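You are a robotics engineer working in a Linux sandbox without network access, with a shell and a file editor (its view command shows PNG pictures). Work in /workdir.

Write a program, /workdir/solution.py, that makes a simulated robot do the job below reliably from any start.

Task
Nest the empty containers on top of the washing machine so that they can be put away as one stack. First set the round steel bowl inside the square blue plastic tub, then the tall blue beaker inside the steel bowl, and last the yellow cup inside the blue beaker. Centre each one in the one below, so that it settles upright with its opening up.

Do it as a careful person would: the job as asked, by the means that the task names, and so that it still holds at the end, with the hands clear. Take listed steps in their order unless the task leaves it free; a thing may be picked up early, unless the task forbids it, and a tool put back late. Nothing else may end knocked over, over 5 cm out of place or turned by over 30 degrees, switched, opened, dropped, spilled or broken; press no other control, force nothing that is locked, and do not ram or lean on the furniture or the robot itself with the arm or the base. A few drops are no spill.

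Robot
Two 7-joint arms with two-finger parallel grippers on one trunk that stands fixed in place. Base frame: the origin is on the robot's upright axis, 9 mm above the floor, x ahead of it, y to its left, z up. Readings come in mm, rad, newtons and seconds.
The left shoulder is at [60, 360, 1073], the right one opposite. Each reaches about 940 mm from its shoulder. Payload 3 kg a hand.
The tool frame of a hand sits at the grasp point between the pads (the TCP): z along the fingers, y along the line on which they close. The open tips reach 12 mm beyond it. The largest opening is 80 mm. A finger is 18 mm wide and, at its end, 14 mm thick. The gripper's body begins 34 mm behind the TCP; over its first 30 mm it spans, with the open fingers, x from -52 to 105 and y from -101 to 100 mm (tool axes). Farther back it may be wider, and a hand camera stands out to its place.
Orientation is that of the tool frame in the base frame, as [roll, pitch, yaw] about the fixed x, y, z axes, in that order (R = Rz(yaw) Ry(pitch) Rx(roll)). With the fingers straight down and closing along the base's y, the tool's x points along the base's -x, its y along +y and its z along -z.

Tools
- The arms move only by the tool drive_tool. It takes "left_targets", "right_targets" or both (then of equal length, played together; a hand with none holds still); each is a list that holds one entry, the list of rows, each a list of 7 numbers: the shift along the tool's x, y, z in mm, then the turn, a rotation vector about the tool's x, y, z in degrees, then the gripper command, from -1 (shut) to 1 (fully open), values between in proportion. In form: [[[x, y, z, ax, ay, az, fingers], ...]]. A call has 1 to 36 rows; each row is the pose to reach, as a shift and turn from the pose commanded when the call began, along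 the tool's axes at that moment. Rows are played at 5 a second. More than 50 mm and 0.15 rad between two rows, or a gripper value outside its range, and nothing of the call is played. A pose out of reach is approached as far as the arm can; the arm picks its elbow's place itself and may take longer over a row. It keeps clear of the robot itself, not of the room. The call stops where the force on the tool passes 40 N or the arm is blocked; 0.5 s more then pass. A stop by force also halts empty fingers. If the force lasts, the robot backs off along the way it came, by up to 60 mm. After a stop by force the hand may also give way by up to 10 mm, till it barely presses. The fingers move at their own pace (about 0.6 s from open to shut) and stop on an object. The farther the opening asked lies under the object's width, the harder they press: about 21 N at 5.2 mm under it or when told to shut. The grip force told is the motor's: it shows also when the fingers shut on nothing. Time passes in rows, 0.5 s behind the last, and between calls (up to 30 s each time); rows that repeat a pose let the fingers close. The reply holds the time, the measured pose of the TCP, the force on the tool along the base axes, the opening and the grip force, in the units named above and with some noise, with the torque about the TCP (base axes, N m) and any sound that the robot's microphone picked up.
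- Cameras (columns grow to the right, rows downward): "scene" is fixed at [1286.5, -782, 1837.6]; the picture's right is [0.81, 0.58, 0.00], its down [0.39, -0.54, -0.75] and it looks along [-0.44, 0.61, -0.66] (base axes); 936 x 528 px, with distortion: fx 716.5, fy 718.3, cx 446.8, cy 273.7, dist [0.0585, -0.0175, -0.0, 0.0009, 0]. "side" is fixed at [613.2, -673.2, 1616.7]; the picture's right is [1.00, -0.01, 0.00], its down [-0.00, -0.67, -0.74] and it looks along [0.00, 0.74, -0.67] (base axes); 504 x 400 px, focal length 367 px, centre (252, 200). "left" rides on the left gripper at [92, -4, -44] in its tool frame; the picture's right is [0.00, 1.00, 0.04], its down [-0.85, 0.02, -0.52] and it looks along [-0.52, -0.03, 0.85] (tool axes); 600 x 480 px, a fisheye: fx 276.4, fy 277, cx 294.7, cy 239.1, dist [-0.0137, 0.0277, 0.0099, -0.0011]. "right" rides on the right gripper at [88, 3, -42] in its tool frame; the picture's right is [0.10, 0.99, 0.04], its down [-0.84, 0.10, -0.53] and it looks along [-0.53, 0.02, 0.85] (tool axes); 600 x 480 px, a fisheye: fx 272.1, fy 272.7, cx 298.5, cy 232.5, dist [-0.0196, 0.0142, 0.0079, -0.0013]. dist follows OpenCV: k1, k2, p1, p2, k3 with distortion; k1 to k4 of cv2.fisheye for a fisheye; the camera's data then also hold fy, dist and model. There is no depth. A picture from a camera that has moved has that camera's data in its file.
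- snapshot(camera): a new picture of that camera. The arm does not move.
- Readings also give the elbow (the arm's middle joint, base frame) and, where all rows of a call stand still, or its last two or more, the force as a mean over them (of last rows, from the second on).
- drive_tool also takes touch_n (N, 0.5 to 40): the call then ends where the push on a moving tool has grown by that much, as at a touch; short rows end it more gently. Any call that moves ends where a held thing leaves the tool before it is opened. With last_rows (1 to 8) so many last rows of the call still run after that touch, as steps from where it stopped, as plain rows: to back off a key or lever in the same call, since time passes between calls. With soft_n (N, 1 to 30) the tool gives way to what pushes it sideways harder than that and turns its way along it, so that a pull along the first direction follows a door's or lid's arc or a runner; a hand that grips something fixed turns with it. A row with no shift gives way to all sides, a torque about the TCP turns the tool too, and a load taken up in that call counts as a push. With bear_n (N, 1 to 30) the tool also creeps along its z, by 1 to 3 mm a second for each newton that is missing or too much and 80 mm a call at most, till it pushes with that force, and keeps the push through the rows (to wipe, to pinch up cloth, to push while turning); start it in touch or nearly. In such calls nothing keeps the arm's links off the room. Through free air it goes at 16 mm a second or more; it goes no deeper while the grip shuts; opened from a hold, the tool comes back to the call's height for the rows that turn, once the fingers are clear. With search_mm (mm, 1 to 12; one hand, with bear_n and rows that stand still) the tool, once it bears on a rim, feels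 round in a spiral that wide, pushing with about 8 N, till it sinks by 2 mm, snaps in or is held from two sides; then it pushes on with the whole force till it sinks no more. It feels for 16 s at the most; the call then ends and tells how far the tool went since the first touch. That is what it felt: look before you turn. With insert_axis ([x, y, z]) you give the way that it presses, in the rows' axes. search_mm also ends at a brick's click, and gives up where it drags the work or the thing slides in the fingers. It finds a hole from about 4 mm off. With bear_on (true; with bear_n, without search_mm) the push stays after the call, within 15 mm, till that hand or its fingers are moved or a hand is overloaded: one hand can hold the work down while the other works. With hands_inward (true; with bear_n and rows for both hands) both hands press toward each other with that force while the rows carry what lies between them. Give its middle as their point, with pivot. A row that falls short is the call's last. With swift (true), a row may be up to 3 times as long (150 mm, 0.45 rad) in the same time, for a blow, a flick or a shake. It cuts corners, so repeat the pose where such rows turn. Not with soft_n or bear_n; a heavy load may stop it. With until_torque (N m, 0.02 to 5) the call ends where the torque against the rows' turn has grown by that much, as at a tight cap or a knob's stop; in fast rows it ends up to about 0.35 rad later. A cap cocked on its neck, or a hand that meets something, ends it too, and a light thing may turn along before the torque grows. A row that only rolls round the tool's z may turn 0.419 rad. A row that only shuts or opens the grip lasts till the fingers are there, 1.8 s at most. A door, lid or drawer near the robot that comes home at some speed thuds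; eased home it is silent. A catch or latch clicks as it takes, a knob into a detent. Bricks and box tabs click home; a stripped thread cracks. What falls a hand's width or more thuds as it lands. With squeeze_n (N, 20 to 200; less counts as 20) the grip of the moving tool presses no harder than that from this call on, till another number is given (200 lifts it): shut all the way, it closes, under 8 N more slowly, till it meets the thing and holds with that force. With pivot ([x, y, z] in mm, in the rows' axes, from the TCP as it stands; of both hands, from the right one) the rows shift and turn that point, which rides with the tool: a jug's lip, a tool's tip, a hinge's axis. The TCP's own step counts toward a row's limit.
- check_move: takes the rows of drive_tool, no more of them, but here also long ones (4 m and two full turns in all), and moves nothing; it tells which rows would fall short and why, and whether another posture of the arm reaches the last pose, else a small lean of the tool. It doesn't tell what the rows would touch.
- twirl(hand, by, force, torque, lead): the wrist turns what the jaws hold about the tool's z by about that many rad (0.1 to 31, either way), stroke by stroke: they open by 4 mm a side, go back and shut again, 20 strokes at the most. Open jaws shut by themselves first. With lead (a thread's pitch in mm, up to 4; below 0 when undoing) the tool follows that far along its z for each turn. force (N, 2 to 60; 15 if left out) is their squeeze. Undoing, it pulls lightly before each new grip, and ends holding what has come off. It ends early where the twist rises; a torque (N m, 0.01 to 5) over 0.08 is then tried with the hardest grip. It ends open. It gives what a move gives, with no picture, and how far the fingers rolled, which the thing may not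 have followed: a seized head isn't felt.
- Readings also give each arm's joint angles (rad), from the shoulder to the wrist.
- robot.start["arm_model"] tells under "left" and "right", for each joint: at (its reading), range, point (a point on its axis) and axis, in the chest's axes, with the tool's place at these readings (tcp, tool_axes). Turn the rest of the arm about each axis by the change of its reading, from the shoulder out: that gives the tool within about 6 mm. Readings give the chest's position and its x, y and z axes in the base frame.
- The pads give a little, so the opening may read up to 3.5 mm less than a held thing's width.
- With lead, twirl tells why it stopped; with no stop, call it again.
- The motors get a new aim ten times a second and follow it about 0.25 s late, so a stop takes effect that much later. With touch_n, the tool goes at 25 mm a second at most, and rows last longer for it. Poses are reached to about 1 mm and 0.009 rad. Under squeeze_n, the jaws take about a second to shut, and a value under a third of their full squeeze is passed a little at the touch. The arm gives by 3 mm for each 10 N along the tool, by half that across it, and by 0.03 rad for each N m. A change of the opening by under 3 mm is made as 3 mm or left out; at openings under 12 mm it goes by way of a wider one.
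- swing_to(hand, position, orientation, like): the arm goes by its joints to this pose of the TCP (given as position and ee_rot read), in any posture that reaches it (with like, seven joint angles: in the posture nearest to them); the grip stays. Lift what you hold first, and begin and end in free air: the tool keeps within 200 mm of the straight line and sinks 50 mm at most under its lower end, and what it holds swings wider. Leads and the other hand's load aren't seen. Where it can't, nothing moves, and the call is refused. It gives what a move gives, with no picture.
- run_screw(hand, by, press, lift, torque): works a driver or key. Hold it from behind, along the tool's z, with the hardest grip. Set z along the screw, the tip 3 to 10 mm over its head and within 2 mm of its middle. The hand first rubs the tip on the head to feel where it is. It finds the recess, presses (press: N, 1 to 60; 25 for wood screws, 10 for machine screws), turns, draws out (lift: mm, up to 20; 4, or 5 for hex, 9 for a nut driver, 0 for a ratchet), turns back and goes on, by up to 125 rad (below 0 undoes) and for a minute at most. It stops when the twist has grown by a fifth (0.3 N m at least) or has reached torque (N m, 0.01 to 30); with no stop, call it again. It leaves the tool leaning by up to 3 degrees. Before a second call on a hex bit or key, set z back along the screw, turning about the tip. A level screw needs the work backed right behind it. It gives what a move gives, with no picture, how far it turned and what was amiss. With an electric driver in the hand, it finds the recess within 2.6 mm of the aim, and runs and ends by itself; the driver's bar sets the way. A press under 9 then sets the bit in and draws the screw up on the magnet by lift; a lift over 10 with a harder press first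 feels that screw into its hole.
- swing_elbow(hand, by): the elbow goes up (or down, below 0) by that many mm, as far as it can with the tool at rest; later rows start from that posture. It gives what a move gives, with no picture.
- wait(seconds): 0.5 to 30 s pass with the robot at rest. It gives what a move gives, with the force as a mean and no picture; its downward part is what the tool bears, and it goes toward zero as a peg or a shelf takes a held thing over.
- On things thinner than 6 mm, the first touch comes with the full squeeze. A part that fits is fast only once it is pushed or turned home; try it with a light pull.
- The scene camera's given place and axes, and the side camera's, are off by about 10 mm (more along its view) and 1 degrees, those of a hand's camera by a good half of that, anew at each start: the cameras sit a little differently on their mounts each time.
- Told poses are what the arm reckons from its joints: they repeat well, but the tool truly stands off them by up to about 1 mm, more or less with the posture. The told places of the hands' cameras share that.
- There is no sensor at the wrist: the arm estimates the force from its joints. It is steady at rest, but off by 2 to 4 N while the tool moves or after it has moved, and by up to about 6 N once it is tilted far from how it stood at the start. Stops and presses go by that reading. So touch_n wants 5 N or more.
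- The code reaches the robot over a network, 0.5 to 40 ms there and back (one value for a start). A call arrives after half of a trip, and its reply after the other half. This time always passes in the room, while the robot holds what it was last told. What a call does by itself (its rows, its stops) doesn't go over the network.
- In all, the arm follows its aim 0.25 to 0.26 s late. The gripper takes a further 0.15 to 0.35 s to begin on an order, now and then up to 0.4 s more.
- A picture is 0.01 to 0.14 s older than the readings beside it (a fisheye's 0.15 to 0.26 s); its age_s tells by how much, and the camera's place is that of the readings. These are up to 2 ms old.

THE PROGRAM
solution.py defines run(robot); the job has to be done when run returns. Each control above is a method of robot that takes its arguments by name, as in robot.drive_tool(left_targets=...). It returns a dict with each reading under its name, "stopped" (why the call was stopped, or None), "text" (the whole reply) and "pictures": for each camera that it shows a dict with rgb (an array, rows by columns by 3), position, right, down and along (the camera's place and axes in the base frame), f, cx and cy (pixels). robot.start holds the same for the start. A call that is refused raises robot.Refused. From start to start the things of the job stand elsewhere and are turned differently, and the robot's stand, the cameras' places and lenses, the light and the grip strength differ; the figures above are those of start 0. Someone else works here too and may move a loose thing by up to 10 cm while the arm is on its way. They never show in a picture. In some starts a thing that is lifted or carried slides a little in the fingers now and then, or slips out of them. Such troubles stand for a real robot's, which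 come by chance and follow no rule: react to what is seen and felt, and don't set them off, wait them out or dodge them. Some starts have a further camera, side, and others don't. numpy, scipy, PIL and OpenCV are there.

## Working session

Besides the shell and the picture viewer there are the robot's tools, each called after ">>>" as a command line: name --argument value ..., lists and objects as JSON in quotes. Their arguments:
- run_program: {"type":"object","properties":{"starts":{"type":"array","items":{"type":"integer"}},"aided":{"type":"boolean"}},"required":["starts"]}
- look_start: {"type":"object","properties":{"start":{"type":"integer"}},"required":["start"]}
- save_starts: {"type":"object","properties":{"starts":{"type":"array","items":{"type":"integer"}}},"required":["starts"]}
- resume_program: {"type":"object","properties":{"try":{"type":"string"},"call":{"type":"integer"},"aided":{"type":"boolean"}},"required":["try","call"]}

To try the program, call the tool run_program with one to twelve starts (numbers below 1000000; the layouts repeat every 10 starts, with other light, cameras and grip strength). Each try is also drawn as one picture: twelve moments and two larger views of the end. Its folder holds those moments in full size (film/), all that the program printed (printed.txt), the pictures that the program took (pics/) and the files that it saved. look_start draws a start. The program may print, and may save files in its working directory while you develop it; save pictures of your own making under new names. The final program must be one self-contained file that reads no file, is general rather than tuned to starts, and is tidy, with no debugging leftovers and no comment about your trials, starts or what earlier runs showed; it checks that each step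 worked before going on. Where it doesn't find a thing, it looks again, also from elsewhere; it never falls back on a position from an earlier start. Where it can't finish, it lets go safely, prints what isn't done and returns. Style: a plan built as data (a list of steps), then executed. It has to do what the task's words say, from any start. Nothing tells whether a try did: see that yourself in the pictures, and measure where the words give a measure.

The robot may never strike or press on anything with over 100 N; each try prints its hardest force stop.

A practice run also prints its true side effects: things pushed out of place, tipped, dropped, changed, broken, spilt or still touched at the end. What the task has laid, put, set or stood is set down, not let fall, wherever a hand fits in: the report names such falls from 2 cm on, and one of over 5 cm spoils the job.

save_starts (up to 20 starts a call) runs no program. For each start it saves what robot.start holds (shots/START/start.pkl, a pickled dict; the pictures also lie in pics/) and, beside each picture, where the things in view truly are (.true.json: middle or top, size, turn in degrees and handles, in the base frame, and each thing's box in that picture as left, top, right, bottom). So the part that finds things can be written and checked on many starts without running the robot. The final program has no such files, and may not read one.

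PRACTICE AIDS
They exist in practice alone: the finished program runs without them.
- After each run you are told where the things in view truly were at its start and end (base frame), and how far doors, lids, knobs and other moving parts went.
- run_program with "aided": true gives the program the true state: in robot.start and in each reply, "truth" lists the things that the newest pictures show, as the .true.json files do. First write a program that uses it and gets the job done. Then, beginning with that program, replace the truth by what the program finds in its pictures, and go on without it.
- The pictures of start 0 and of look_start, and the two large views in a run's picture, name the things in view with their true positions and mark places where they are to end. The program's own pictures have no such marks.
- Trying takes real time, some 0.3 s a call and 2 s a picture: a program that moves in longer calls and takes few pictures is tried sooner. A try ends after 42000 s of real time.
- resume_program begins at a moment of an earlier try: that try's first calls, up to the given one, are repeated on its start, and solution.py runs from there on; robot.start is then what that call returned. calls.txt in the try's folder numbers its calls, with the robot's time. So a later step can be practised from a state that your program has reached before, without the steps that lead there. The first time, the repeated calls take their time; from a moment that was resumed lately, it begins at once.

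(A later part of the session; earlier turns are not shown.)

```bash
cd /workdir && cat mk.sh ed.py off.py dbg.py && wc -l src/* && cat src/p1.py src/p2.py
```

```text
cd /workdir; cat src/p[1-6].py > solution.py; [ "$1" = final ] || cat src/dev.py >> solution.py; python3 -m py_compile solution.py
def sub(f,*pairs):
    p=f'/workdir/src/{f}.py'; s=open(p).read()
    for a,b in zip(pairs[::2],pairs[1::2]):
        assert s.count(a)==1,(s.count(a),a)
        s=s.replace(a,b)
    open(p,'w').write(s)
exec(''.join(open(f'src/p{i}.py').read() for i in range(1,7))+open('dbg.py').read())
from tr import start,layout,truth
class FR:
    def __init__(s,n): s.start=start(n)
def truejob(s):
    j=Job(FR(s)); T=layout(s); sc=j.scene; sc.level=T['bowl']['foot_top_z'][0]
    for k,c in sc.things.items(): c.pose=Pose([*T[k]['centre'][:2],sc.level],turn('z',T[k]['yaw']))
    sc.find_top([j.view(c,p) for c,p in j.robot.start['pictures'].items()]); return j
def loadw(d,n):
    w=pickle.load(open(f'runs/{d}/w{n:03d}.pkl','rb')); P=lambda p:p and Pose(*p)
    v=View(w['cam'],w['pic'],P(w['tool']),w['opening']); v.rgb=w['pic']['rgb']; v.n=n
    if w['mount'] is not None: v.correct(w['mount'])
    sc=Scene(); sc.level=w['level']; sc.top.pose=P(w['top']); sc.stack=[sc.things[k] for k in w['stack']]
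    if w['mount'] is not None: sc.mount_errors[w['cam']]=w['mount']
    for k,(p,s) in w['things'].items(): sc.things[k].pose=P(p); sc.things[k].scale=s
    return v,sc
import pickle,glob
from PIL import Image
np.set_printoptions(precision=2,suppress=True,linewidth=170)
def load(f):
    v=pickle.load(open(f,'rb')); c=v['cam']; r=v['read']
    V=View(c,v['pic'],*((Pose(r[c+'_position'],Rotation.from_euler('xyz',r[c+'_ee_rot']).as_matrix()),r[c+'_gripper_width']) if c in HANDS else ()))
    V.rgb=v['pic']['rgb']; V.name=f; return V
def overlay(view,thing,pose,others,size=480,reach=3,text=''):
    e=contour(view,thing,pose,120,others); px,_,_=drawn(view,thing,pose,e); s=sight(view,thing,pose,reach,others)
    al=view.project(pose.outward(thing.skin())); lo,hi=al.min(0),al.max(0); c=(lo+hi)/2; k=size/((hi-lo).max()+30)
    M=np.array([[k,0,size/2-k*c[0]],[0,k,size/2-k*c[1]]]); im=cv2.warpAffine((255*(view.rgb/255.)**.75).astype('u1'),M,(size,size),flags=cv2.INTER_CUBIC)
    for p in px@M[:,:2].T+M[:,2]: cv2.circle(im,(int(round(p[0])),int(round(p[1]))),1,(255,0,0),-1)
    for p in s.pixels@M[:,:2].T+M[:,2]: cv2.circle(im,(int(round(p[0])),int(round(p[1]))),1,(0,255,0),-1)
    cv2.putText(im,f'{agreement(s,pose):.2f} '+text,(5,18),0,.6,(255,255,0),2)
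    return im
def sheet(L,n,f='pics/a.png'):
    L=list(L); L+=[L[0]*0]*(-len(L)%n); Image.fromarray(np.vstack([np.hstack(L[i:i+n]) for i in range(0,len(L),n)])).save(f)
   47 src/dev.py
  172 src/p1.py
  241 src/p2.py
  104 src/p3.py
  135 src/p4.py
   83 src/p5.py
  215 src/p6.py
  997 total
"""Nest the steel bowl, the blue beaker and the yellow cup in the blue tub.

The containers are found by fitting their outlines to the pictures. The job
is a list of steps; each step is checked by sight and touch before the next.
Lengths are in mm and angles in degrees unless a name says otherwise.
"""
import itertools
from collections import namedtuple

import cv2
import numpy as np
from scipy.spatial.transform import Rotation

UP = np.array([0.0, 0.0, 1.0])
HANDS = ("left", "right")
MACHINE_HEIGHT = 850.0  # of a standard machine; only the seed for measuring it


# ------------------------------------------------------------------ geometry

def unit(v):
    return v / (np.linalg.norm(v, axis=-1, keepdims=True) + 1e-12)


def turn(axis, angle):
    return Rotation.from_euler(axis, angle, degrees=True).as_matrix()


def turn_by(vector):
    return cv2.Rodrigues(np.radians(np.asarray(vector, float)))[0]


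def turn_of(matrix):
    return Rotation.from_matrix(matrix).as_rotvec(degrees=True)


def heading(v):
    return np.degrees(np.arctan2(v[1], v[0]))


def toward(angle):
    return np.array([np.cos(np.radians(angle)), np.sin(np.radians(angle)), 0.0])


def wrapped(angle):
    return (angle + 180.0) % 360.0 - 180.0


def apart(a, b):
    """Level distance between two points."""
    return float(np.hypot(*(a - b)[:2]))


def level_grid(reach, step):
    ticks = np.arange(-int(reach / step), int(reach / step) + 1) * step
    return np.array([(x, y, 0.0) for x in ticks for y in ticks])


class Pose:
    """A rigid placement: position p and rotation R."""

    def __init__(self, p, R=np.eye(3)):
        self.p, self.R = np.array(p, float), np.array(R, float)

    def __matmul__(self, other):
        return Pose(self.outward(other.p), self.R @ other.R)

    def inverse(self):
        return Pose(-self.R.T @ self.p, self.R.T)

    def outward(self, points):
        return np.asarray(points) @ self.R.T + self.p

    def inward(self, points):
        return (points - self.p) @ self.R

    def shifted(self, by):
        return Pose(self.p + by, self.R)

    def nudged(self, change, about):
        """Shifted by change[:3] and turned by change[3:] about a point."""
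        R = turn_by(change[3:])
        return Pose(about + R @ (self.p - about) + change[:3], R @ self.R)

    @property
    def tilt(self):
        return float(np.degrees(np.arccos(np.clip(self.R[2, 2], -1, 1))))


class Container:
    """An open vessel. Its section is a rectangle (core) grown by a radius
    that varies with the height (profile); its frame is at its foot's middle.
    hue weighs the log colours so that it stands out from a white ground."""

    def __init__(self, name, profile, wall, floor, hue=None, core=(0, 0)):
        self.name, self.wall, self.floor = name, wall, floor
        self.levels, self.radii = np.array(profile, float).T
        self.core = np.array(core, float)
        self.is_round = not self.core.any()
        self.hue = None if hue is None else np.array(hue, np.float32)
        self.scale = np.ones(3)
        self.pose = None

    @property
    def height(self):
        return self.levels[-1] * self.scale[2]

    @property
    def radius(self):
        return (self.radii[-1] + np.hypot(*self.core)) * self.scale[0]

    def radius_at(self, z):
        return np.interp(z / self.scale[2], self.levels, self.radii) * self.scale[0]

    def middle(self, pose=None):
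        return (pose or self.pose).outward(UP * self.height / 2)

    def mouth(self, pose=None):
        return (pose or self.pose).outward(UP * self.height)

    def ring(self, z, radius, count=48):
        """Points round the section, at nominal size."""
        angles = (np.arange(count) + 0.5) * 2 * np.pi / count
        spokes = np.c_[np.cos(angles), np.sin(angles)]
        return np.c_[np.sign(spokes) * self.core + radius * spokes, np.full(count, z)]

    def skin(self, count=48):
        return np.vstack([self.ring(z, r, count) for z, r in zip(self.levels, self.radii)])

    def distance(self, points, pose=None, solid=False):
        """From points to the vessel's wall and floor, or to its whole bulk."""
        q = (pose or self.pose).inward(points) / self.scale
        over = np.abs(q[..., :2]) - self.core
        out = (np.linalg.norm(np.maximum(over, 0), axis=-1) + np.minimum(over.max(-1), 0)
               - np.interp(q[..., 2], self.levels, self.radii))
        beyond = np.maximum(q[..., 2] - self.levels[-1], -q[..., 2])
        if solid:
            return (np.hypot(np.maximum(out, 0), np.maximum(beyond, 0))
                    + np.minimum(np.maximum(out, beyond), 0))
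        to_wall = np.hypot(np.maximum(np.abs(out + self.wall / 2) - self.wall / 2, 0),
                           np.maximum(beyond, 0))
        return np.minimum(to_wall, np.hypot(np.maximum(out, 0), q[..., 2]))


def containers():
    """Nominal shapes; their true sizes are measured in the pictures."""
    return {c.name: c for c in (
        Container("tub", [(0, 3), (70, 3)], 3, 4, hue=(-1, 0, 1), core=(72, 82)),
        Container("cup", [(0, 24.5), (2, 25.5), (75, 29.7)], 3, 4, hue=(0.4, 0.6, -1)),
        Container("beaker", [(0, 26), (2, 27), (95, 32.7)], 3, 5, hue=(-1.3, 0.5, 0.8)),
        Container("bowl", [(0, 30), (6, 39), (22, 52.5), (56, 63.5)], 2.0, 4))}


def block(xs, ys, zs, step=9.0):
    """Points on the faces of a box."""
    ticks = [np.linspace(a, b, int(np.ceil((b - a) / step)) + 1) for a, b in (xs, ys, zs)]
    points = np.stack(np.meshgrid(*ticks), -1).reshape(-1, 3)
    return points[((points == points.min(0)) | (points == points.max(0))).any(1)]


HAND_BOXES = (((-20, 20), (-101, 101), (-60, -34)), ((-32, 32), (-104, 104), (-125, -60)),
              ((-55, -30), (-18, 18), (-95, -44)), ((-55, 55), (-55, 55), (-200, -110)))
CAMERA_BOXES = (((78, 112), (-20, 20), (-92, -38)), ((30, 80), (-10, 10), (-105, -70)))


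def finger_boxes(opening):
    half = opening / 2
    parts = ((0, 14, -6, 12), (2, 18, -13, -6), (6, 22, -21, -13), (10, 26, -34, -21))
    return [((-10, 10), tuple(sorted((side * (half + a), side * (half + b)))), (z0, z1))
            for side in (-1, 1) for a, b, z0, z1 in parts]


# -------------------------------------------------------------------- vision

Contour = namedtuple("Contour", "points tangents is_outline")
Sighting = namedtuple("Sighting", "view thing points pixels normals tried")


class View:
    """A picture with its camera; for a hand's camera also the tool's pose."""

    def __init__(self, camera, picture, tool=None, opening=80.0):
        self.camera, self.tool, self.opening = camera, tool, opening
        axes = np.array([picture[k] for k in ("right", "down", "along")], float).T
        self.told = self.pose = Pose(picture["position"], axes)
        self.focal = np.array([picture["f"], picture.get("fy", picture["f"])])
        self.centre = np.array([picture["cx"], picture["cy"]])
        self.fisheye = picture.get("model") == "fisheye"
        self.dist = np.array(picture.get("dist", np.zeros(5)), float)
        rgb = np.asarray(picture["rgb"], np.float32)
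        self.sharp = cv2.GaussianBlur(rgb, (0, 0), 0.7) + 8
        self.soft = np.log(cv2.GaussianBlur(rgb, (0, 0), 1.3) + 8)
        self.size = np.array(rgb.shape[1::-1])
        self.lens_radius = np.inf
        if self.fisheye:
            rows, columns = np.nonzero(self.sharp.max(-1) > 35)
            radii = np.hypot(columns - self.centre[0], rows - self.centre[1])
            self.lens_radius = np.percentile(radii, 99.7) if len(radii) else 0.0

    def correct(self, mount_error):
        self.pose = self.told @ Pose(mount_error[:3], turn_by(mount_error[3:]))

    def project(self, points):
        q, k = self.pose.inward(points), self.dist
        if self.fisheye:
            r = np.hypot(q[..., 0], q[..., 1]) + 1e-9
            t = np.minimum(np.arctan2(r, q[..., 2]), 1.7)
            s = t * t
            xy = q[..., :2] * (t * (1 + s * (k[0] + s * (k[1] + s * (k[2] + s * k[3])))) / r)[..., None]
        else:
            xy = np.clip(q[..., :2] / np.maximum(q[..., 2:], 1e-3), -1.3, 1.3)
            s = (xy * xy).sum(-1, keepdims=True)
            skew = k[[3, 2]]
            xy = xy * (1 + s * (k[0] + s * (k[1] + s * k[4])) + 2 * (xy @ skew)[..., None]) + s * skew
        return xy * self.focal + self.centre

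    def in_frame(self, pixels, margin=5):
        return (((pixels > margin) & (pixels < self.size - 1 - margin)).all(-1)
                & (np.linalg.norm(pixels - self.centre, axis=-1) < self.lens_radius - margin))

    def mm_per_pixel(self, point):
        return np.linalg.norm(point - self.pose.p) / self.focal[0]

    def hidden(self, points, others):
        """Which points lie behind other containers or the camera's own hand."""
        ways = self.pose.p - points
        lengths = np.linalg.norm(ways, axis=1)[:, None]
        steps = np.minimum(np.arange(5.0, min(lengths.max(), 600), 3.0), lengths)
        rays = points[:, None] + unit(ways)[:, None] * steps[..., None]
        hidden = np.zeros(len(points), bool)
        for other in others:
            hidden |= (other.distance(rays) < 2.0).any(1)
        if self.tool is not None:
            rays = self.tool.inward(rays)
            for box in np.array([*HAND_BOXES[:2], *finger_boxes(self.opening)]):
                hidden |= ((rays > box[:, 0] - 3) & (rays < box[:, 1] + 3)).all(-1).any(1)
        return hidden


def sample(image, pixels):
    flat = pixels.reshape(len(pixels), -1, 2).astype(np.float32)
    values = cv2.remap(image, flat, None, cv2.INTER_LINEAR, borderMode=cv2.BORDER_REPLICATE)
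    return values.reshape(*pixels.shape[:-1], 3)


def spread(loop, eye, count):
    """Points and tangents evenly along a closed polygon, as seen from eye."""
    loop = np.vstack([loop, loop[:1]])
    length = np.r_[0, np.cumsum(np.linalg.norm(np.diff(unit(loop - eye), axis=0), axis=1))]
    at = np.interp((np.arange(count) + 0.5) / count * length[-1], length, np.arange(len(loop)))
    index = at.astype(int)
    sides = np.diff(loop, axis=0)[index]
    return loop[index] + sides * (at - index)[:, None], unit(sides)


def contour(view, thing, pose, count, others=None):
    """The edges that the thing would show: its outline and its near rim.
    With others given, the parts that something hides are left out."""
    eye = pose.inward(view.pose.p) / thing.scale
    skin = thing.skin(96 if thing.is_round else 16)
    ahead = unit(skin.mean(0) - eye)
    across = unit(np.cross(ahead, [0.31, 0.59, 0.07]))
    seen = (skin - eye) @ np.array([across, np.cross(ahead, across), ahead]).T
    flat = seen[:, :2] / np.maximum(seen[:, 2:], 3.0)
    hull = cv2.convexHull(1000 * flat.astype(np.float32), returnPoints=False)[:, 0]
    points, tangents = spread(skin[hull], eye, count)
    is_outline = np.ones(count, bool)
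    if thing.is_round and eye[2] > thing.levels[-1] + 8:
        rim, along = spread(thing.ring(thing.levels[-1], thing.radii[-1] - thing.wall, 96), eye, count * 2 // 3)
        slope = np.diff(thing.radii)[-1] / np.diff(thing.levels)[-1]
        near = ((unit(rim * [1, 1, 0]) - slope * UP) * unit(eye - rim)).sum(1) > 0.08
        points, tangents = np.vstack([points, rim[near]]), np.vstack([tangents, along[near]])
        is_outline = np.r_[is_outline, np.zeros(near.sum(), bool)]
    keep = slice(None) if others is None else ~view.hidden(pose.outward(points * thing.scale), others)
    return Contour(points[keep], tangents[keep], is_outline[keep])


def drawn(view, thing, pose, edges, shifts=0.0):
    """Pixels of a contour with their tangents and outward normals."""
    points = pose.outward(edges.points * thing.scale) + shifts
    pixels = view.project(points)
    along = unit(view.project(points + edges.tangents @ pose.R.T) - pixels)
    return pixels, along, along[..., ::-1] * [1, -1]


def likeness(view, thing, pose, shifts, slack, others=None):
    """For each shift of the pose, how well the picture shows the contour
    within slack: about 0.7 on the thing and about 0 on anything else."""
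    edges = contour(view, thing, pose, 40, others)
    if len(edges.points) < 10:
        return np.zeros(len(shifts))
    pixels, along, normals = drawn(view, thing, pose, edges, shifts[:, None])
    gap = np.clip(slack / view.mm_per_pixel(thing.middle(pose)), 2.0, 12.0)

    def contrast(way):
        step = sample(view.soft, pixels - gap * way) - sample(view.soft, pixels + gap * way)
        size = np.linalg.norm(step, axis=-1) * 0.6
        return size if thing.hue is None else np.where(edges.is_outline, step @ thing.hue, size)

    over, beside = contrast(normals), np.abs(contrast(along))
    score = np.maximum((over - beside) / (np.abs(over) + beside + 0.08), -0.4)
    shown = view.in_frame(pixels)
    return (score * shown).sum(1) / np.maximum(shown.sum(1), 28)


def sight(view, thing, pose, reach, others):
    """The picture's edges within reach pixels of the contour."""
    edges = contour(view, thing, pose, 120, others)
    pixels, along, normals = drawn(view, thing, pose, edges)
    shown = view.in_frame(pixels)
    points, is_outline = edges.points[shown], edges.is_outline[shown]
    pixels, along, normals = pixels[shown], along[shown], normals[shown]
    if not len(points):
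        return Sighting(view, thing, points, pixels, normals, 0)
    offsets = np.arange(-reach - 1.5, reach + 1.6, 0.5)
    lines = pixels[:, None] + offsets[:, None] * normals[:, None]
    colours = np.mean([sample(view.sharp, lines + k * along[:, None]) for k in (-1.5, 0, 1.5)], axis=0)
    step = (colours[:, :-4] - colours[:, 4:]) / colours.mean(1, keepdims=True)
    strength = np.linalg.norm(step, axis=-1) * 0.6
    offsets, lines = offsets[2:-2], lines[:, 2:-2]
    if thing.hue is not None:
        tint = (sample(view.soft, lines - 2 * normals[:, None])
                - sample(view.soft, lines + 2 * normals[:, None])) @ thing.hue
        merit = np.where(is_outline[:, None], np.maximum(tint, 0) + 0.15 * np.minimum(strength, 0.3), strength)
    else:
        merit = np.sqrt(strength)
    before, here, after = strength[:, :-2], strength[:, 1:-1], strength[:, 2:]
    peaks = (here > before) & (here >= after) & (here > 0.03)
    merit = merit[:, 1:-1] * peaks * np.exp(-0.7 * (offsets[1:-1] / reach) ** 2)
    best = np.arange(len(points)), merit.argmax(1)
    bend = np.minimum(before[best] - 2 * here[best] + after[best], -1e-6)
    found = offsets[1:-1][best[1]] + 0.25 * (before[best] - after[best]) / bend
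    good = merit[best] > 0
    return Sighting(view, thing, points[good], (pixels + found[:, None] * normals)[good],
                    normals[good], len(points))


def misses(sighting, pose):
    """How many pixels each sighted edge lies off the contour."""
    pixels = sighting.view.project(pose.outward(sighting.points * sighting.thing.scale))
    return ((pixels - sighting.pixels) * sighting.normals).sum(1)


def tolerance(sighting, pose):
    """Pixels by which a true edge may miss: blur, or from close by the shape's error."""
    return max(1.0, 0.7 / sighting.view.mm_per_pixel(sighting.thing.middle(pose)))


def agreement(sighting, pose):
    """The share of the visible contour that has an edge on it."""
    return (np.abs(misses(sighting, pose)) < tolerance(sighting, pose)).sum() / max(sighting.tried, 50)


def robust_solve(residuals, spreads, x, scales):
    """Gauss-Newton with a zero-mean prior on x; one round for each outlier scale."""
    for scale in scales:
        r = residuals(x)
        J = np.array([residuals(x + 0.01 * d) - r for d in np.diag(spreads)]).T / 0.01
        weights = 0.5 / (1 + (r / scale) ** 2) ** 2
        step = np.linalg.solve((J.T * weights) @ J + np.eye(len(x)), (J.T * weights) @ r + x / spreads)
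        x = x - step * spreads
    return x


def fit(views, thing, pose, spreads, others, reaches=(7, 4, 2.5), about=None):
    """The pose near the given one that suits the pictures, and its agreement.
    spreads tell how freely it may shift and turn along the base axes."""
    about = thing.middle(pose) if about is None else about
    change = np.zeros(6)
    for reach in reaches:
        sightings = [sight(v, thing, pose.nudged(change, about), reach, others) for v in views]
        change = robust_solve(
            lambda x: np.concatenate([misses(s, pose.nudged(x, about)) for s in sightings]),
            np.array(spreads, float), change, (reach, 0.7 * reach, 0.5 * reach))
    pose = pose.nudged(change, about)
    shares = [agreement(s, pose) for s in sightings]
    return pose, np.average(shares, weights=[s.tried + 1e-6 for s in sightings])


def standing(thing, rise=0.01):
    """Spreads for a thing that stands upright."""
    return (30, 30, rise, 0.01, 0.01, 0.01 if thing.is_round else 10)


def scan(views, thing, around, reach, allowed, others=None, loose=0):
    """The upright pose at the height of around, and within reach of it, that
    looks most like the thing. The views may disagree by loose grid steps."""
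    step, side = (6.0, 15) if thing.is_round else (10.0, 9)
    patch, patches = level_grid(step * (side // 2) + 1, step), level_grid(reach + 44, step * side)
    count = int(round(np.sqrt(len(patches))))

    def as_map(values):
        values = np.reshape(values, (count, count, side, side, -1))
        return values.transpose(0, 2, 1, 3, 4).reshape(count * side, count * side, -1)

    spots = around + patches[:, None] + patch
    wanted = allowed(spots)
    best, best_pose = -np.inf, None
    for yaw in [0] if thing.is_round else np.arange(0, 180, np.degrees(2.4 * step / thing.radius)):
        R, total = turn("z", yaw), 0
        for view in views:
            scores = as_map([likeness(view, thing, Pose(around + at, R), patch, step, others)
                             if use.any() else np.zeros(len(patch))
                             for at, use in zip(patches, wanted)])[..., 0]
            eased = cv2.dilate(scores, np.ones((2 * loose + 1,) * 2, np.uint8))
            total = total + np.maximum(0.8 * eased + 0.2 * scores, 0.15)
        total = total / len(views) * as_map(wanted)[..., 0]
        index = np.unravel_index(total.argmax(), total.shape)
        if total[index] > best:
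            best, best_pose = total[index], Pose(as_map(spots)[index], R)
    return best_pose, best
```

```bash
cd /workdir && cat src/p3.py src/p4.py src/p5.py
```

```text
# ---------------------------------------------------------------------- arms

class Setback(Exception):
    """A step did not go as planned; it may be tried again."""


def tool_axes(yaw, pitch=0.0, roll=0.0):
    """Fingers down with the camera looking toward yaw; pitch leans them that way."""
    return turn("z", yaw) @ turn("x", roll) @ turn("y", -pitch) @ np.diag([-1.0, 1.0, -1.0])


def swing(a, b):
    """The shortest turn that takes the unit vector a to b."""
    axis = np.cross(a, b)
    return unit(axis) * np.degrees(np.arctan2(np.linalg.norm(axis), a @ b))


class Arm:
    def __init__(self, robot, hand):
        self.robot, self.hand = robot, hand
        model = robot.start["arm_model"][hand]
        joints = np.array(model["point"])
        self.shoulder = joints[0] + robot.start["chest position"]
        self.span = np.linalg.norm(joints[3] - joints[1]) + np.linalg.norm(joints[4] - joints[3])
        wrist = np.array(model["tool_axes"]) @ (model["tcp"] - joints[5])
        self.wrist_offset, self.hand_length = np.hypot(*wrist[:2]), wrist[2]
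        self.twist_range = np.sort(np.degrees(model["range"][6]) * np.sign(model["axis"][6][2]))
        self.read(robot.start)
        self.order = self.opening
        aside = self.bearing(self.pose.p) + 25 * np.sign(self.shoulder[1])
        self.rest = Pose(self.shoulder + 370 * toward(aside) + 90 * UP, tool_axes(aside))

    def read(self, reply):
        axes = Rotation.from_euler("xyz", reply[self.hand + "_ee_rot"]).as_matrix()
        self.pose = Pose(reply[self.hand + "_position"], axes)
        self.opening = reply[self.hand + "_gripper_width"]
        self.force = np.array(reply[self.hand + "_force"])

    def bearing(self, point):
        return heading(point - self.shoulder)

    def attitude(self, pose):
        """The wrist's twist from the arm's bearing, and the tool's lean."""
        lean = swing(-UP, pose.R[:, 2])
        middle = self.twist_range.mean()
        yaw = heading(-turn_by(-lean) @ pose.R[:, 0])
        return wrapped(yaw - self.bearing(pose.p) - middle) + middle, lean

    def spare_reach(self, pose):
        """How far the arm is from being stretched, or folded up, at a pose."""
        axis = pose.R[:, 2]
        way = pose.p - self.hand_length * axis - self.shoulder
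        length = np.hypot(way @ axis, np.linalg.norm(np.cross(way, axis)) - self.wrist_offset)
        return min(self.span - length, length - 0.27 * self.span)

    def drive(self, rows, **options):
        fingers = float(np.clip(self.order / 40 - 1, -1, 1))
        rows = [[float(v) for v in row] + [fingers] for row in rows]
        reply = self.robot.drive_tool(**{self.hand + "_targets": [rows]}, **options)
        self.read(reply)
        return reply["stopped"]

    def glide(self, goal, speed, **options):
        """Straight to goal at up to speed mm a row; tells why it stopped, if it did."""
        begin = self.pose
        (twist0, lean0), (twist1, lean1) = self.attitude(begin), self.attitude(goal)
        yaw0, yaw1 = twist0 + self.bearing(begin.p), twist1 + self.bearing(goal.p)
        angle = abs(yaw1 - yaw0) + np.linalg.norm(lean1 - lean0)
        count = int(1.3 * max(np.linalg.norm(goal.p - begin.p) / speed, angle / 7)) + 1
        even = np.arange(1, count + 1) / count
        shares = np.r_[even - 0.3 * np.sin(2 * np.pi * even) / (2 * np.pi), 1.0, 1.0]
        path = [Pose(begin.p + s * (goal.p - begin.p),
                     turn_by(lean0 + s * (lean1 - lean0)) @ tool_axes(yaw0 + s * (yaw1 - yaw0)))
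                for s in shares]
        for part in np.array_split(path, (len(path) + 23) // 24):
            steps = [self.pose.inverse() @ pose for pose in part]
            stopped = self.drive([[*s.p, *turn_of(s.R)] for s in steps], **options)
            if stopped:
                return stopped
            if np.linalg.norm(self.pose.p - part[-1].p) > 8:
                raise Setback(f"the {self.hand} arm fell short")
        return None

    def move(self, goal, speed=40):
        stopped = self.glide(goal, speed)
        if stopped:
            raise Setback(stopped)

    def feel(self, goal, speed=4):
        """Slowly to goal; True if it touched something on the way."""
        stopped = self.glide(goal, speed, touch_n=6)
        if stopped and "force" not in stopped:
            raise Setback(stopped)
        return bool(stopped)

    def rise_to(self, z, speed=30):
        if z > self.pose.p[2] + 1:
            self.move(self.pose.shifted(UP * (z - self.pose.p[2])), speed)

    def set_fingers(self, opening):
        self.order = opening
        self.drive(np.zeros((2, 6)))


# --------------------------------------------------------------------- scene

SEEN = 0.5  # least share of a contour that must lie on edges


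class Scene:
    """What is known of the machine's top, the containers and the cameras."""

    def __init__(self):
        self.things = containers()
        self.top = Container("machine top", [(-1, 8), (0, 8)], 0, 0, core=(288, 275))
        self.level = MACHINE_HEIGHT
        self.mount_errors = {}
        self.stack = [self.things["tub"]]

    def others(self, *these):
        return [t for t in self.things.values() if t not in these and t.pose is not None]

    def over_edge(self, points):
        """How far points lie outside the machine's top; below 0 inside."""
        return (np.abs(self.top.pose.inward(points)[..., :2]) - self.top.core - self.top.radii[-1]).max(-1)

    def vacant(self, thing, spots, others):
        """Where the thing could stand on the machine."""
        free = spots[..., 0] > 100 if self.top.pose is None else self.over_edge(spots) < 10
        for other in others:
            free &= other.distance(spots + 40 * UP, solid=True) > 0.5 * thing.radii[-1]
        return free

    def survey(self, views):
        """Rough places of everything; returns the name of what is not found."""
        for thing in (self.top, *self.things.values()):
            thing.pose = None
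        around, reach = np.array([500.0, 0.0, self.level]), 1100
        for thing in self.things.values():
            others = self.others(thing)
            pose, score = scan(views, thing, around, reach, loose=2,
                               allowed=lambda s: self.vacant(thing, s, others) & (s[..., 0] < 1100))
            if score < 0.25:
                return thing.name
            thing.pose, around, reach = pose, self.stack[0].pose.p if others else pose.p, 550
        return None if self.find_top(views) else self.top.name

    def find_top(self, views):
        feet = np.array([[*t.pose.p[:2], self.level] for t in self.others()])
        pose, score = scan(views, self.top, feet.mean(0), 250, loose=1,
                           allowed=lambda s: (np.linalg.norm(s[..., None, :] - feet, axis=-1) < 400).all(-1))
        if score > 0.3:
            self.top.pose = pose
        return score > 0.3

    def match(self, view, thing, pose, reach, rise=0.01):
        """The thing's upright pose near the given one in a picture, and its agreement."""
        others, step = self.others(thing), max(reach / 8, 1.5)
        shifts = level_grid(reach, step)
        scores = likeness(view, thing, pose, shifts, step + 1, others)
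        if scores.max() < 0.2:
            return pose, 0.0
        return fit([view], thing, pose.shifted(shifts[scores.argmax()]), standing(thing, rise), others)

    def calibrate(self, camera, views):
        """From one hand camera's views at several turns of the wrist: how it sits
        on its mount, the machine's height and the containers' places and sizes."""
        things = self.others()
        sightings = []
        for view, thing in itertools.product(views, things):
            pose, share = self.match(view, thing, thing.pose, 36, rise=10)
            if share > SEEN:
                sightings.append(sight(view, thing, pose, 2.5, self.others(thing)))
        if len({s.view for s in sightings}) < len(views):
            return False
        level, before = self.level, [(t.pose, t.scale) for t in things]
        size = 0.003 if self.mount_errors else 0.03

        def apply(x):
            self.level = level + x[6]
            for view in views:
                view.correct(x[:6])
            for thing, (pose, scale), v in zip(things, before, x[7:].reshape(-1, 6)):
                thing.pose = pose.nudged(np.array([v[0], v[1], x[6], 0, 0, v[2] * (not thing.is_round)]), pose.p)
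                thing.scale = scale + (v[[3, 3, 5]] if thing.is_round else v[3:])

        def residuals(x):
            apply(x)
            return np.concatenate([misses(s, s.thing.pose) for s in sightings])

        spreads = np.array([6, 6, 6, 0.6, 0.6, 0.6, 10] + [20, 20, 10, size, size, size] * len(things))
        x = robust_solve(residuals, spreads, np.zeros(len(spreads)), (40, 20, 10, 5, 3, 2))
        for reach in (3, 2.5):
            apply(x)
            sightings = [sight(v, t, t.pose, reach, self.others(t)) for v, t in itertools.product(views, things)]
            sightings = [s for s in sightings if agreement(s, s.thing.pose) > 0.4]
            if len({s.view for s in sightings}) < len(views):
                apply(0 * x)
                return False
            x = robust_solve(residuals, spreads, x, (2, 1.5))
        apply(x)
        self.mount_errors[camera] = x[:6]
        return True

    def follow(self, view, thing):
        """Update where an upright thing stands, also if someone moved it."""
        riders = self.stack[self.stack.index(thing) + 1:] if thing in self.stack else []
        pose, share = self.match(view, thing, thing.pose, 12)
        if share < 0.65 and thing.pose.p[2] < self.level + 2:
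            others = self.others(thing, *riders)
            rough, _ = scan([view], thing, thing.pose.p, 130, lambda s: self.vacant(thing, s, others), others)
            pose, share = max((pose, share), self.match(view, thing, rough, 12), key=lambda m: m[1])
        if share < SEEN:
            return False
        for rider in riders:
            rider.pose = pose @ thing.pose.inverse() @ rider.pose
        thing.pose = pose
        return True

    def follow_stack(self, view):
        """Update the tub's place, and that of what is nested uppermost in it."""
        if not self.follow(view, self.stack[0]):
            return False
        inner = self.stack[-1]
        if inner is not self.stack[0]:
            pose, share = fit([view], inner, inner.pose, standing(inner), self.others(inner), (4, 2.5))
            if share > SEEN and apart(pose.p, inner.pose.p) < 4:
                inner.pose = pose
        return True

    def seat(self, thing, outer):
        """The pose in which the thing would rest in the middle of outer."""
        z = outer.floor
        if outer.is_round:
            while z < outer.height and thing.radius_at(2) > outer.radius_at(z + 2) - outer.wall:
                z += 1
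        return Pose(outer.pose.outward(UP * z))


# ------------------------------------------------------------------ planning

Grip = namedtuple("Grip", "pose tip width approach release cost")
Transfer = namedtuple("Transfer", "cost arm grip pick_turn place_turn")
CLUTTER_HEIGHT = 22  # small things such as laundry capsules lie about


def grips(thing):
    """Ways to hold a container, in its own frame: across it just under the
    rim, or by its wall where it is too wide for the jaws. Held by the wall, it
    lands on its foot's far edge (tip), which leaves the outer finger more room."""
    if 2 * thing.radius < 76:
        for pitch in (0, 8, 16, 22, -10, -20, -30, -40):
            z = thing.height - (12 if abs(pitch) < 25 else 10)
            yield Grip(Pose(UP * z, tool_axes(0, pitch)), Pose(0 * UP),
                       2 * thing.radius_at(z), 80, 80, (pitch / 20) ** 2)
        return
    z = thing.height - 6
    slope = np.degrees(np.arctan2(thing.radius - thing.radius_at(z - 13), 20))
    for side, pitch in itertools.product((1, -1), (0, 12, -12)):
        at = [0, side * (thing.radius_at(z) - 2.5), z]
        tip = Pose(0 * UP).nudged(np.array([0, 0, 0, 4 * side, 0, 0]), np.array([0, -side * thing.radii[0], 0]))
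        yield Grip(Pose(at, tool_axes(0, pitch, -side * slope)), tip, 5.0, 40, 18, (pitch / 12) ** 2)


def spun(pose, angle):
    """A round container's pose with a chosen turn about its axis."""
    return Pose(pose.p, turn_by(swing(UP, pose.R[:, 2])) @ turn("z", angle))


class Planner:
    """Chooses the hand and grip that reach with the most room to spare."""

    def __init__(self, scene, arms):
        self.scene, self.arms = scene, arms
        self.body = np.vstack([block(*box, step=14) for box in HAND_BOXES + CAMERA_BOXES])

    def past_far_edges(self, points):
        """How far points pass the machine's far edges, where wall and counter are."""
        top = self.scene.top
        robot, half = top.pose.inward(np.zeros(3))[:2], top.core + top.radii[-1]
        q = top.pose.inward(points)[:, :2]
        return (np.where(np.abs(robot) > half, -np.sign(robot) * q, np.abs(q)) - half).max()

    def cost(self, arm, tool, fingers, obstacles):
        spare = min(arm.spare_reach(tool), arm.spare_reach(tool.shifted(110 * UP)))
        twist, _ = arm.attitude(tool)
        twist_left = min(twist - arm.twist_range[0], arm.twist_range[1] - twist)
        if spare < 6 or twist_left < 18 or tool.R[2, 2] > -0.45:
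            return np.inf
        body = tool.outward(self.body)
        past = self.past_far_edges(body)
        low = np.vstack([body[body[:, 2] < self.scene.level + 150], tool.outward(fingers)])
        room = min([o.distance(low).min() for o in obstacles] + [body[:, 2].min() - self.scene.level])
        if past > 50 or room < 3:
            return np.inf
        return ((max(50 - spare, 0) / 18) ** 2 + (max(45 - twist_left, 0) / 20) ** 2 + 0.5 * (twist / 90) ** 2
                + (max(past + 10, 0) / 22) ** 2 + (max(20 - room, 0) / 6) ** 2)

    def best_turn(self, arm, thing, pose, grip, placing):
        """The cost of a grip and its best turn about the thing's axis."""
        tool = grip.tip @ grip.pose if placing else grip.pose
        fingers = np.vstack([block(*box) for box in finger_boxes(grip.release if placing else grip.approach)])
        obstacles = self.scene.others(thing)

        def best(angles):
            return min((self.cost(arm, spun(pose, a) @ tool, fingers, obstacles), a) for a in angles)

        _, angle = best(range(0, 360, 8))
        return best(range(angle - 6, angle + 7, 2))

    def transfer(self, thing, source, goal, arms=None, favoured=None):
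        """The best way to take the thing from one pose to another, or None."""
        ways = []
        for arm, grip in itertools.product(arms or self.arms, grips(thing)):
            pick, pick_turn = self.best_turn(arm, thing, source, grip, False)
            if pick < np.inf:
                place, place_turn = self.best_turn(arm, thing, goal, grip, True)
                cost = grip.cost + pick + place + (arm is not favoured)
                ways.append(Transfer(cost, arm, grip, pick_turn, place_turn))
        return min((w for w in ways if w.cost < np.inf), key=lambda w: w.cost, default=None)
```

```bash
cd /workdir && cat src/p6.py src/dev.py; ls; ls runs | tail -30
```

```text
# ----------------------------------------------------------------------- job

TRAVEL_HEIGHT = 190  # of an empty hand over the machine
ATTEMPTS = 6


class Job:
    def __init__(self, robot):
        self.robot = robot
        self.arms = [Arm(robot, hand) for hand in HANDS]
        self.arm = None
        self.scene = Scene()
        self.planner = Planner(self.scene, self.arms)

    # looking

    def view(self, camera, picture=None):
        picture = picture or self.robot.snapshot(camera=camera)["pictures"][camera]
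        if camera not in HANDS:
            return View(camera, picture)
        arm = self.arms[HANDS.index(camera)]
        view = View(camera, picture, arm.pose, arm.opening)
        view.correct(self.scene.mount_errors.get(camera, np.zeros(6)))
        return view

    def look(self):
        return self.view(self.arm.hand)

    def look_at(self, point, twist=0, pitch=0, distance=260):
        """Picture a point from above, keeping to the robot's side of it."""
        arm = self.arm
        ahead = toward(arm.bearing(point))
        axes = tool_axes(heading(ahead) + twist, pitch)
        pose = Pose(point - axes @ (np.array([90, 0, -43]) + distance * np.array([-0.52, 0, 0.85])), axes)
        pose.p[2] = max(pose.p[2], self.scene.level + TRAVEL_HEIGHT)
        while apart(pose.p, arm.shoulder) > 420 and (
                arm.spare_reach(pose) < 25 or self.planner.past_far_edges(pose.outward(self.planner.body)) > -10):
            pose = pose.shifted(-10 * ahead)
        pose = pose.shifted(ahead * max(380 - apart(pose.p, arm.shoulder), 0))
        self.travel(pose)
        return self.look()

    def travel(self, goal, arm=None):
        """Take an empty hand to a pose, over the top of everything."""
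        arm = arm or self.arm
        z = self.scene.level + TRAVEL_HEIGHT
        if apart(arm.pose.p, goal.p) > 12 or np.linalg.norm(turn_of(arm.pose.R.T @ goal.R)) > 8:
            arm.rise_to(z - 30)
            if goal.p[2] < z - 30:
                arm.move(goal.shifted(UP * (z - 30 - goal.p[2])))
        arm.move(goal)

    def use(self, arm, focus):
        """Make this the working arm; the first time, calibrate its camera."""
        for other in self.arms:
            if other is not arm and apart(other.pose.p, other.rest.p) > 20:
                self.travel(other.rest, other)
        self.arm = arm
        for distance in (280, 320, 250):
            if arm.hand in self.scene.mount_errors:
                return
            inward = np.sign(arm.shoulder[1])
            views = [self.look_at(focus, twist * inward, pitch, distance)
                     for twist, pitch in ((80, -15), (10, 22), (-30, -10), (-100, -15))]
            if self.scene.calibrate(arm.hand, views):
                self.scene.find_top(views)
            else:
                for thing in self.scene.others(*self.scene.stack[1:]):
                    self.scene.follow(views[-1], thing)
        if arm.hand not in self.scene.mount_errors:
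            raise Setback(f"the {arm.hand} camera's pictures do not agree")

    # steps of the plan

    def survey(self):
        pictures = self.robot.start["pictures"]
        views = [self.view(camera, picture) for camera, picture in pictures.items()]
        missing = self.scene.survey(views)
        for pitch in (0, 25):
            if not missing:
                return
            for arm in self.arms:
                inward = arm.bearing(arm.rest.p) - 35 * np.sign(arm.shoulder[1])
                arm.move(Pose(arm.rest.p + UP * 4 * pitch, tool_axes(inward, pitch)))
            missing = self.scene.survey([self.view(camera) for camera in pictures])
        if missing:
            raise Setback(f"the {missing} is not to be seen")

    def nest(self, inner, outer):
        thing, outer = self.scene.things[inner], self.scene.things[outer]
        for _ in range(ATTEMPTS):
            try:
                way = self.approach(thing, outer)
                held = self.pick(thing, way)
                self.place(thing, outer, way, held)
            except Setback as setback:
                print(f"{inner}: {setback}")
                raise
            if self.is_nested(thing, outer):
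                self.scene.stack.append(thing)
                return
            break
        raise Setback(f"the {inner} would not settle in the {outer.name}")

    def clear(self):
        for arm in self.arms:
            if apart(arm.pose.p, arm.rest.p) > 20:
                self.travel(arm.rest, arm)

    # parts of nesting

    def approach(self, thing, outer):
        """Bring a hand over the thing, where it stands now."""
        scene = self.scene
        for _ in range(5):
            way = self.planner.transfer(thing, thing.pose, scene.seat(thing, outer), favoured=self.arm)
            if way is None:
                raise Setback("no hand reaches")
            if way.arm is not self.arm:
                self.use(way.arm, (thing.middle() + 2 * outer.middle()) / 3)
                continue
            if abs(self.arm.order - way.grip.approach) > 1:
                self.arm.set_fingers(way.grip.approach)
            expected = thing.pose
            self.travel((spun(expected, way.pick_turn) @ way.grip.pose).shifted(70 * UP))
            if not scene.follow(self.look(), thing):
                raise Setback("it is not where it was")
            if apart(thing.pose.p, expected.p) < 8:
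                return way
        raise Setback("it does not stay in its place")

    def pick(self, thing, way):
        """Grip the thing; returns its pose in the tool's frame."""
        arm, grip = way.arm, way.grip
        tool = spun(thing.pose, way.pick_turn) @ grip.pose
        arm.move(tool.shifted(35 * UP), 15)
        if arm.feel(tool, 5) and arm.feel(tool):
            raise Setback("the fingers met something on the way down")
        arm.set_fingers(0)
        self.check_grip(grip)
        return arm.pose.inverse() @ thing.pose

    def check_grip(self, grip):
        if not max(grip.width - 8, 0.4) < self.arm.opening < grip.width + 8:
            raise Setback("it is not in the fingers")

    def measure_hold(self, view, thing, held):
        """How the thing sits in the fingers now."""
        tool = self.arm.pose
        pose, share = fit([view], thing, tool @ held, (3, 3, 5, 5, 5, 5), [], (14, 8, 5, 3), tool.p)
        thing.pose = pose if share > 0.4 else tool @ held
        return tool.inverse() @ thing.pose

    def upright_at(self, goal, held):
        """The tool pose near the present turn that holds the thing at goal."""
        now = self.arm.pose @ held
        return Pose(goal.p, turn_by(swing(now.R[:, 2], goal.R[:, 2])) @ now.R) @ held.inverse()

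    def place(self, thing, outer, way, held):
        arm, scene, grip = way.arm, self.scene, way.grip
        clear = max(o.mouth()[2] for o in scene.others(thing)) + 14
        arm.rise_to(arm.pose.p[2] + clear - thing.pose.p[2], 20)
        for _ in range(4):
            goal = scene.seat(thing, outer)
            cost, angle = self.planner.best_turn(arm, thing, goal, grip, True)
            if cost == np.inf:
                raise Setback(f"the {outer.name} is out of reach now")
            arm.move((spun(goal, angle) @ grip.tip @ grip.pose).shifted(UP * (clear - goal.p[2])), 25)
            self.check_grip(grip)
            view = self.look()
            held = self.measure_hold(view, thing, held)
            if not scene.follow_stack(view):
                raise Setback(f"the {outer.name} is not where it was")
            if apart(scene.seat(thing, outer).p, goal.p) < 8:
                break
        goal = scene.seat(thing, outer)
        tool = self.upright_at(spun(goal, angle) @ grip.tip, held)
        entry = outer.mouth()[2] - goal.p[2]
        arm.move(tool.shifted(UP * (entry + 8)), 10)
        if not arm.feel(tool.shifted(8 * UP), 5):
            arm.feel(tool.shifted(-15 * UP), 2)
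        thing.pose = arm.pose @ held
        arm.set_fingers(grip.release)
        arm.move(arm.pose @ Pose(-25 * UP), 10)
        arm.rise_to(arm.pose.p[2] + 60)

    def is_nested(self, thing, outer):
        scene = self.scene
        view = self.look()
        thing.pose, share = fit([view], thing, thing.pose, (10, 10, 5, 1, 1, 0.01), scene.others(thing))
        scene.follow_stack(view)
        return share > SEEN and apart(thing.middle(), outer.middle()) < 8 and thing.pose.tilt < 8


PLAN = [
    ("survey", {}),
    ("nest", {"inner": "bowl", "outer": "tub"}),
    ("nest", {"inner": "beaker", "outer": "bowl"}),
    ("nest", {"inner": "cup", "outer": "beaker"}),
    ("clear", {}),
]


def run(robot):
    job = Job(robot)
    for action, arguments in PLAN:
        try:
            getattr(job, action)(**arguments)
        except Setback as setback:
            print("not done:", action, arguments, setback)
            job.arm.set_fingers(80)
            for tw in (0, 60, -60):
                job.look_at(job.arm.pose.p * [1, 1, 0] + UP * job.scene.level if tw == 0 else at, tw); at = job.arm.pose.p * [1, 1, 0] + UP * job.scene.level if tw == 0 else at
            job.clear()
            return


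# ---- dev only
import pickle as _pk, time as _tm
np.set_printoptions(precision=1,suppress=True,linewidth=200)
_LOG=open('log.txt','w'); _N=[0]; _J=[None]
def _log(*a): print(*a,file=_LOG,flush=True)
def _fmt(r):
    if isinstance(r,Pose): return f'P{r.p} tilt {r.tilt:.1f}'
    if isinstance(r,Container): return r.name
    if isinstance(r,Arm): return r.hand
    if isinstance(r,Grip): return f'grip{r.pose.R[:,2].round(2).tolist()}'
    if isinstance(r,View): return f'v{r.n}'
    if isinstance(r,float): return f'{r:.2f}'
    if isinstance(r,(tuple,list)): return '('+', '.join(_fmt(v) for v in r)+')'
    return str(r) if isinstance(r,(str,int,bool,np.bool_,np.ndarray,type(None))) else '.'
def _wrap(o,n,k=9):
    f=o[n] if isinstance(o,dict) else getattr(o,n)
    def g(*a,**kw):
        t=_tm.process_time(); r=f(*a,**kw); _log('  ',n,_fmt(a[:k]),'->',_fmt(r),f'{_tm.process_time()-t:.1f}s'); return r
    if isinstance(o,dict): o[n]=g
    else: setattr(o,n,g)
for _o,_n,_k in ((globals(),'fit',3),(globals(),'scan',4),(Planner,'transfer',4),(Job,'measure_hold',4),(Job,'is_nested',3)): _wrap(_o,_n,_k)
_view=Job.view
def _v(self,camera,picture=None):
    _J[0]=self
    picture=picture or self.robot.snapshot(camera=camera)['pictures'][camera]
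    v=_view(self,camera,picture); _N[0]+=1; v.n=_N[0]; sc=self.scene
    P=lambda p:None if p is None else (p.p,p.R)
    _pk.dump(dict(cam=camera,pic=picture,tool=P(v.tool),opening=v.opening,mount=sc.mount_errors.get(camera),level=sc.level,top=P(sc.top.pose),stack=[t.name for t in sc.stack],things={k:(P(t.pose),t.scale) for k,t in sc.things.items()}),open(f'w{v.n:03d}.pkl','wb'))
    _log('VIEW',v.n,camera); return v
Job.view=_v
_cal=Scene.calibrate
def _c(self,camera,views):
    r=_cal(self,camera,views); _log('CAL',camera,r,[v.n for v in views],np.round(self.mount_errors.get(camera,0),2).tolist(),round(self.level,1),{k:(t.pose.p.round(1).tolist(),t.scale.round(3).tolist()) for k,t in self.things.items() if t.pose}); return r
Scene.calibrate=_c
_drv=Arm.drive; _rd=Arm.read
def _r(self,reply): _rd(self,reply); self.reply=reply
def _d(self,rows,**o):
    s=_drv(self,rows,**o); tw,le=self.attitude(self.pose)
    snd=[l for l in self.reply['text'].split('\n') if 'sound' in l or 'heard' in l]
    _log(f"t{self.reply['t']:.1f} {self.hand} n{len(rows)} {o or ''} at {self.pose.p} tw {tw:.0f} lean {np.linalg.norm(le):.0f} w {self.opening} F {self.force}",(s or '')[:110],*snd); return s
Arm.drive=_d; Arm.read=_r
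_print=print
def print(*a,**k):
    _print(*a,**k)
    if 'file' not in k: _print('PRINT',*a,file=_LOG,flush=True)
__pycache__
cam0.py
col.py
dbg.py
ed.py
exp1.py
lib0.py
mk.sh
mont.py
off.py
pics
room.py
runs
shots
solution.py
src
start0
t1.py
t2.py
t3.py
t4.py
t5.py
tr.py
002_start6
003_start6
004_start6
006_start0
006_start4
007_start0
007_start4
007_start5
008_start10
008_start11
008_start12
008_start13
008_start14
008_start15
008_start17
008_start19
```

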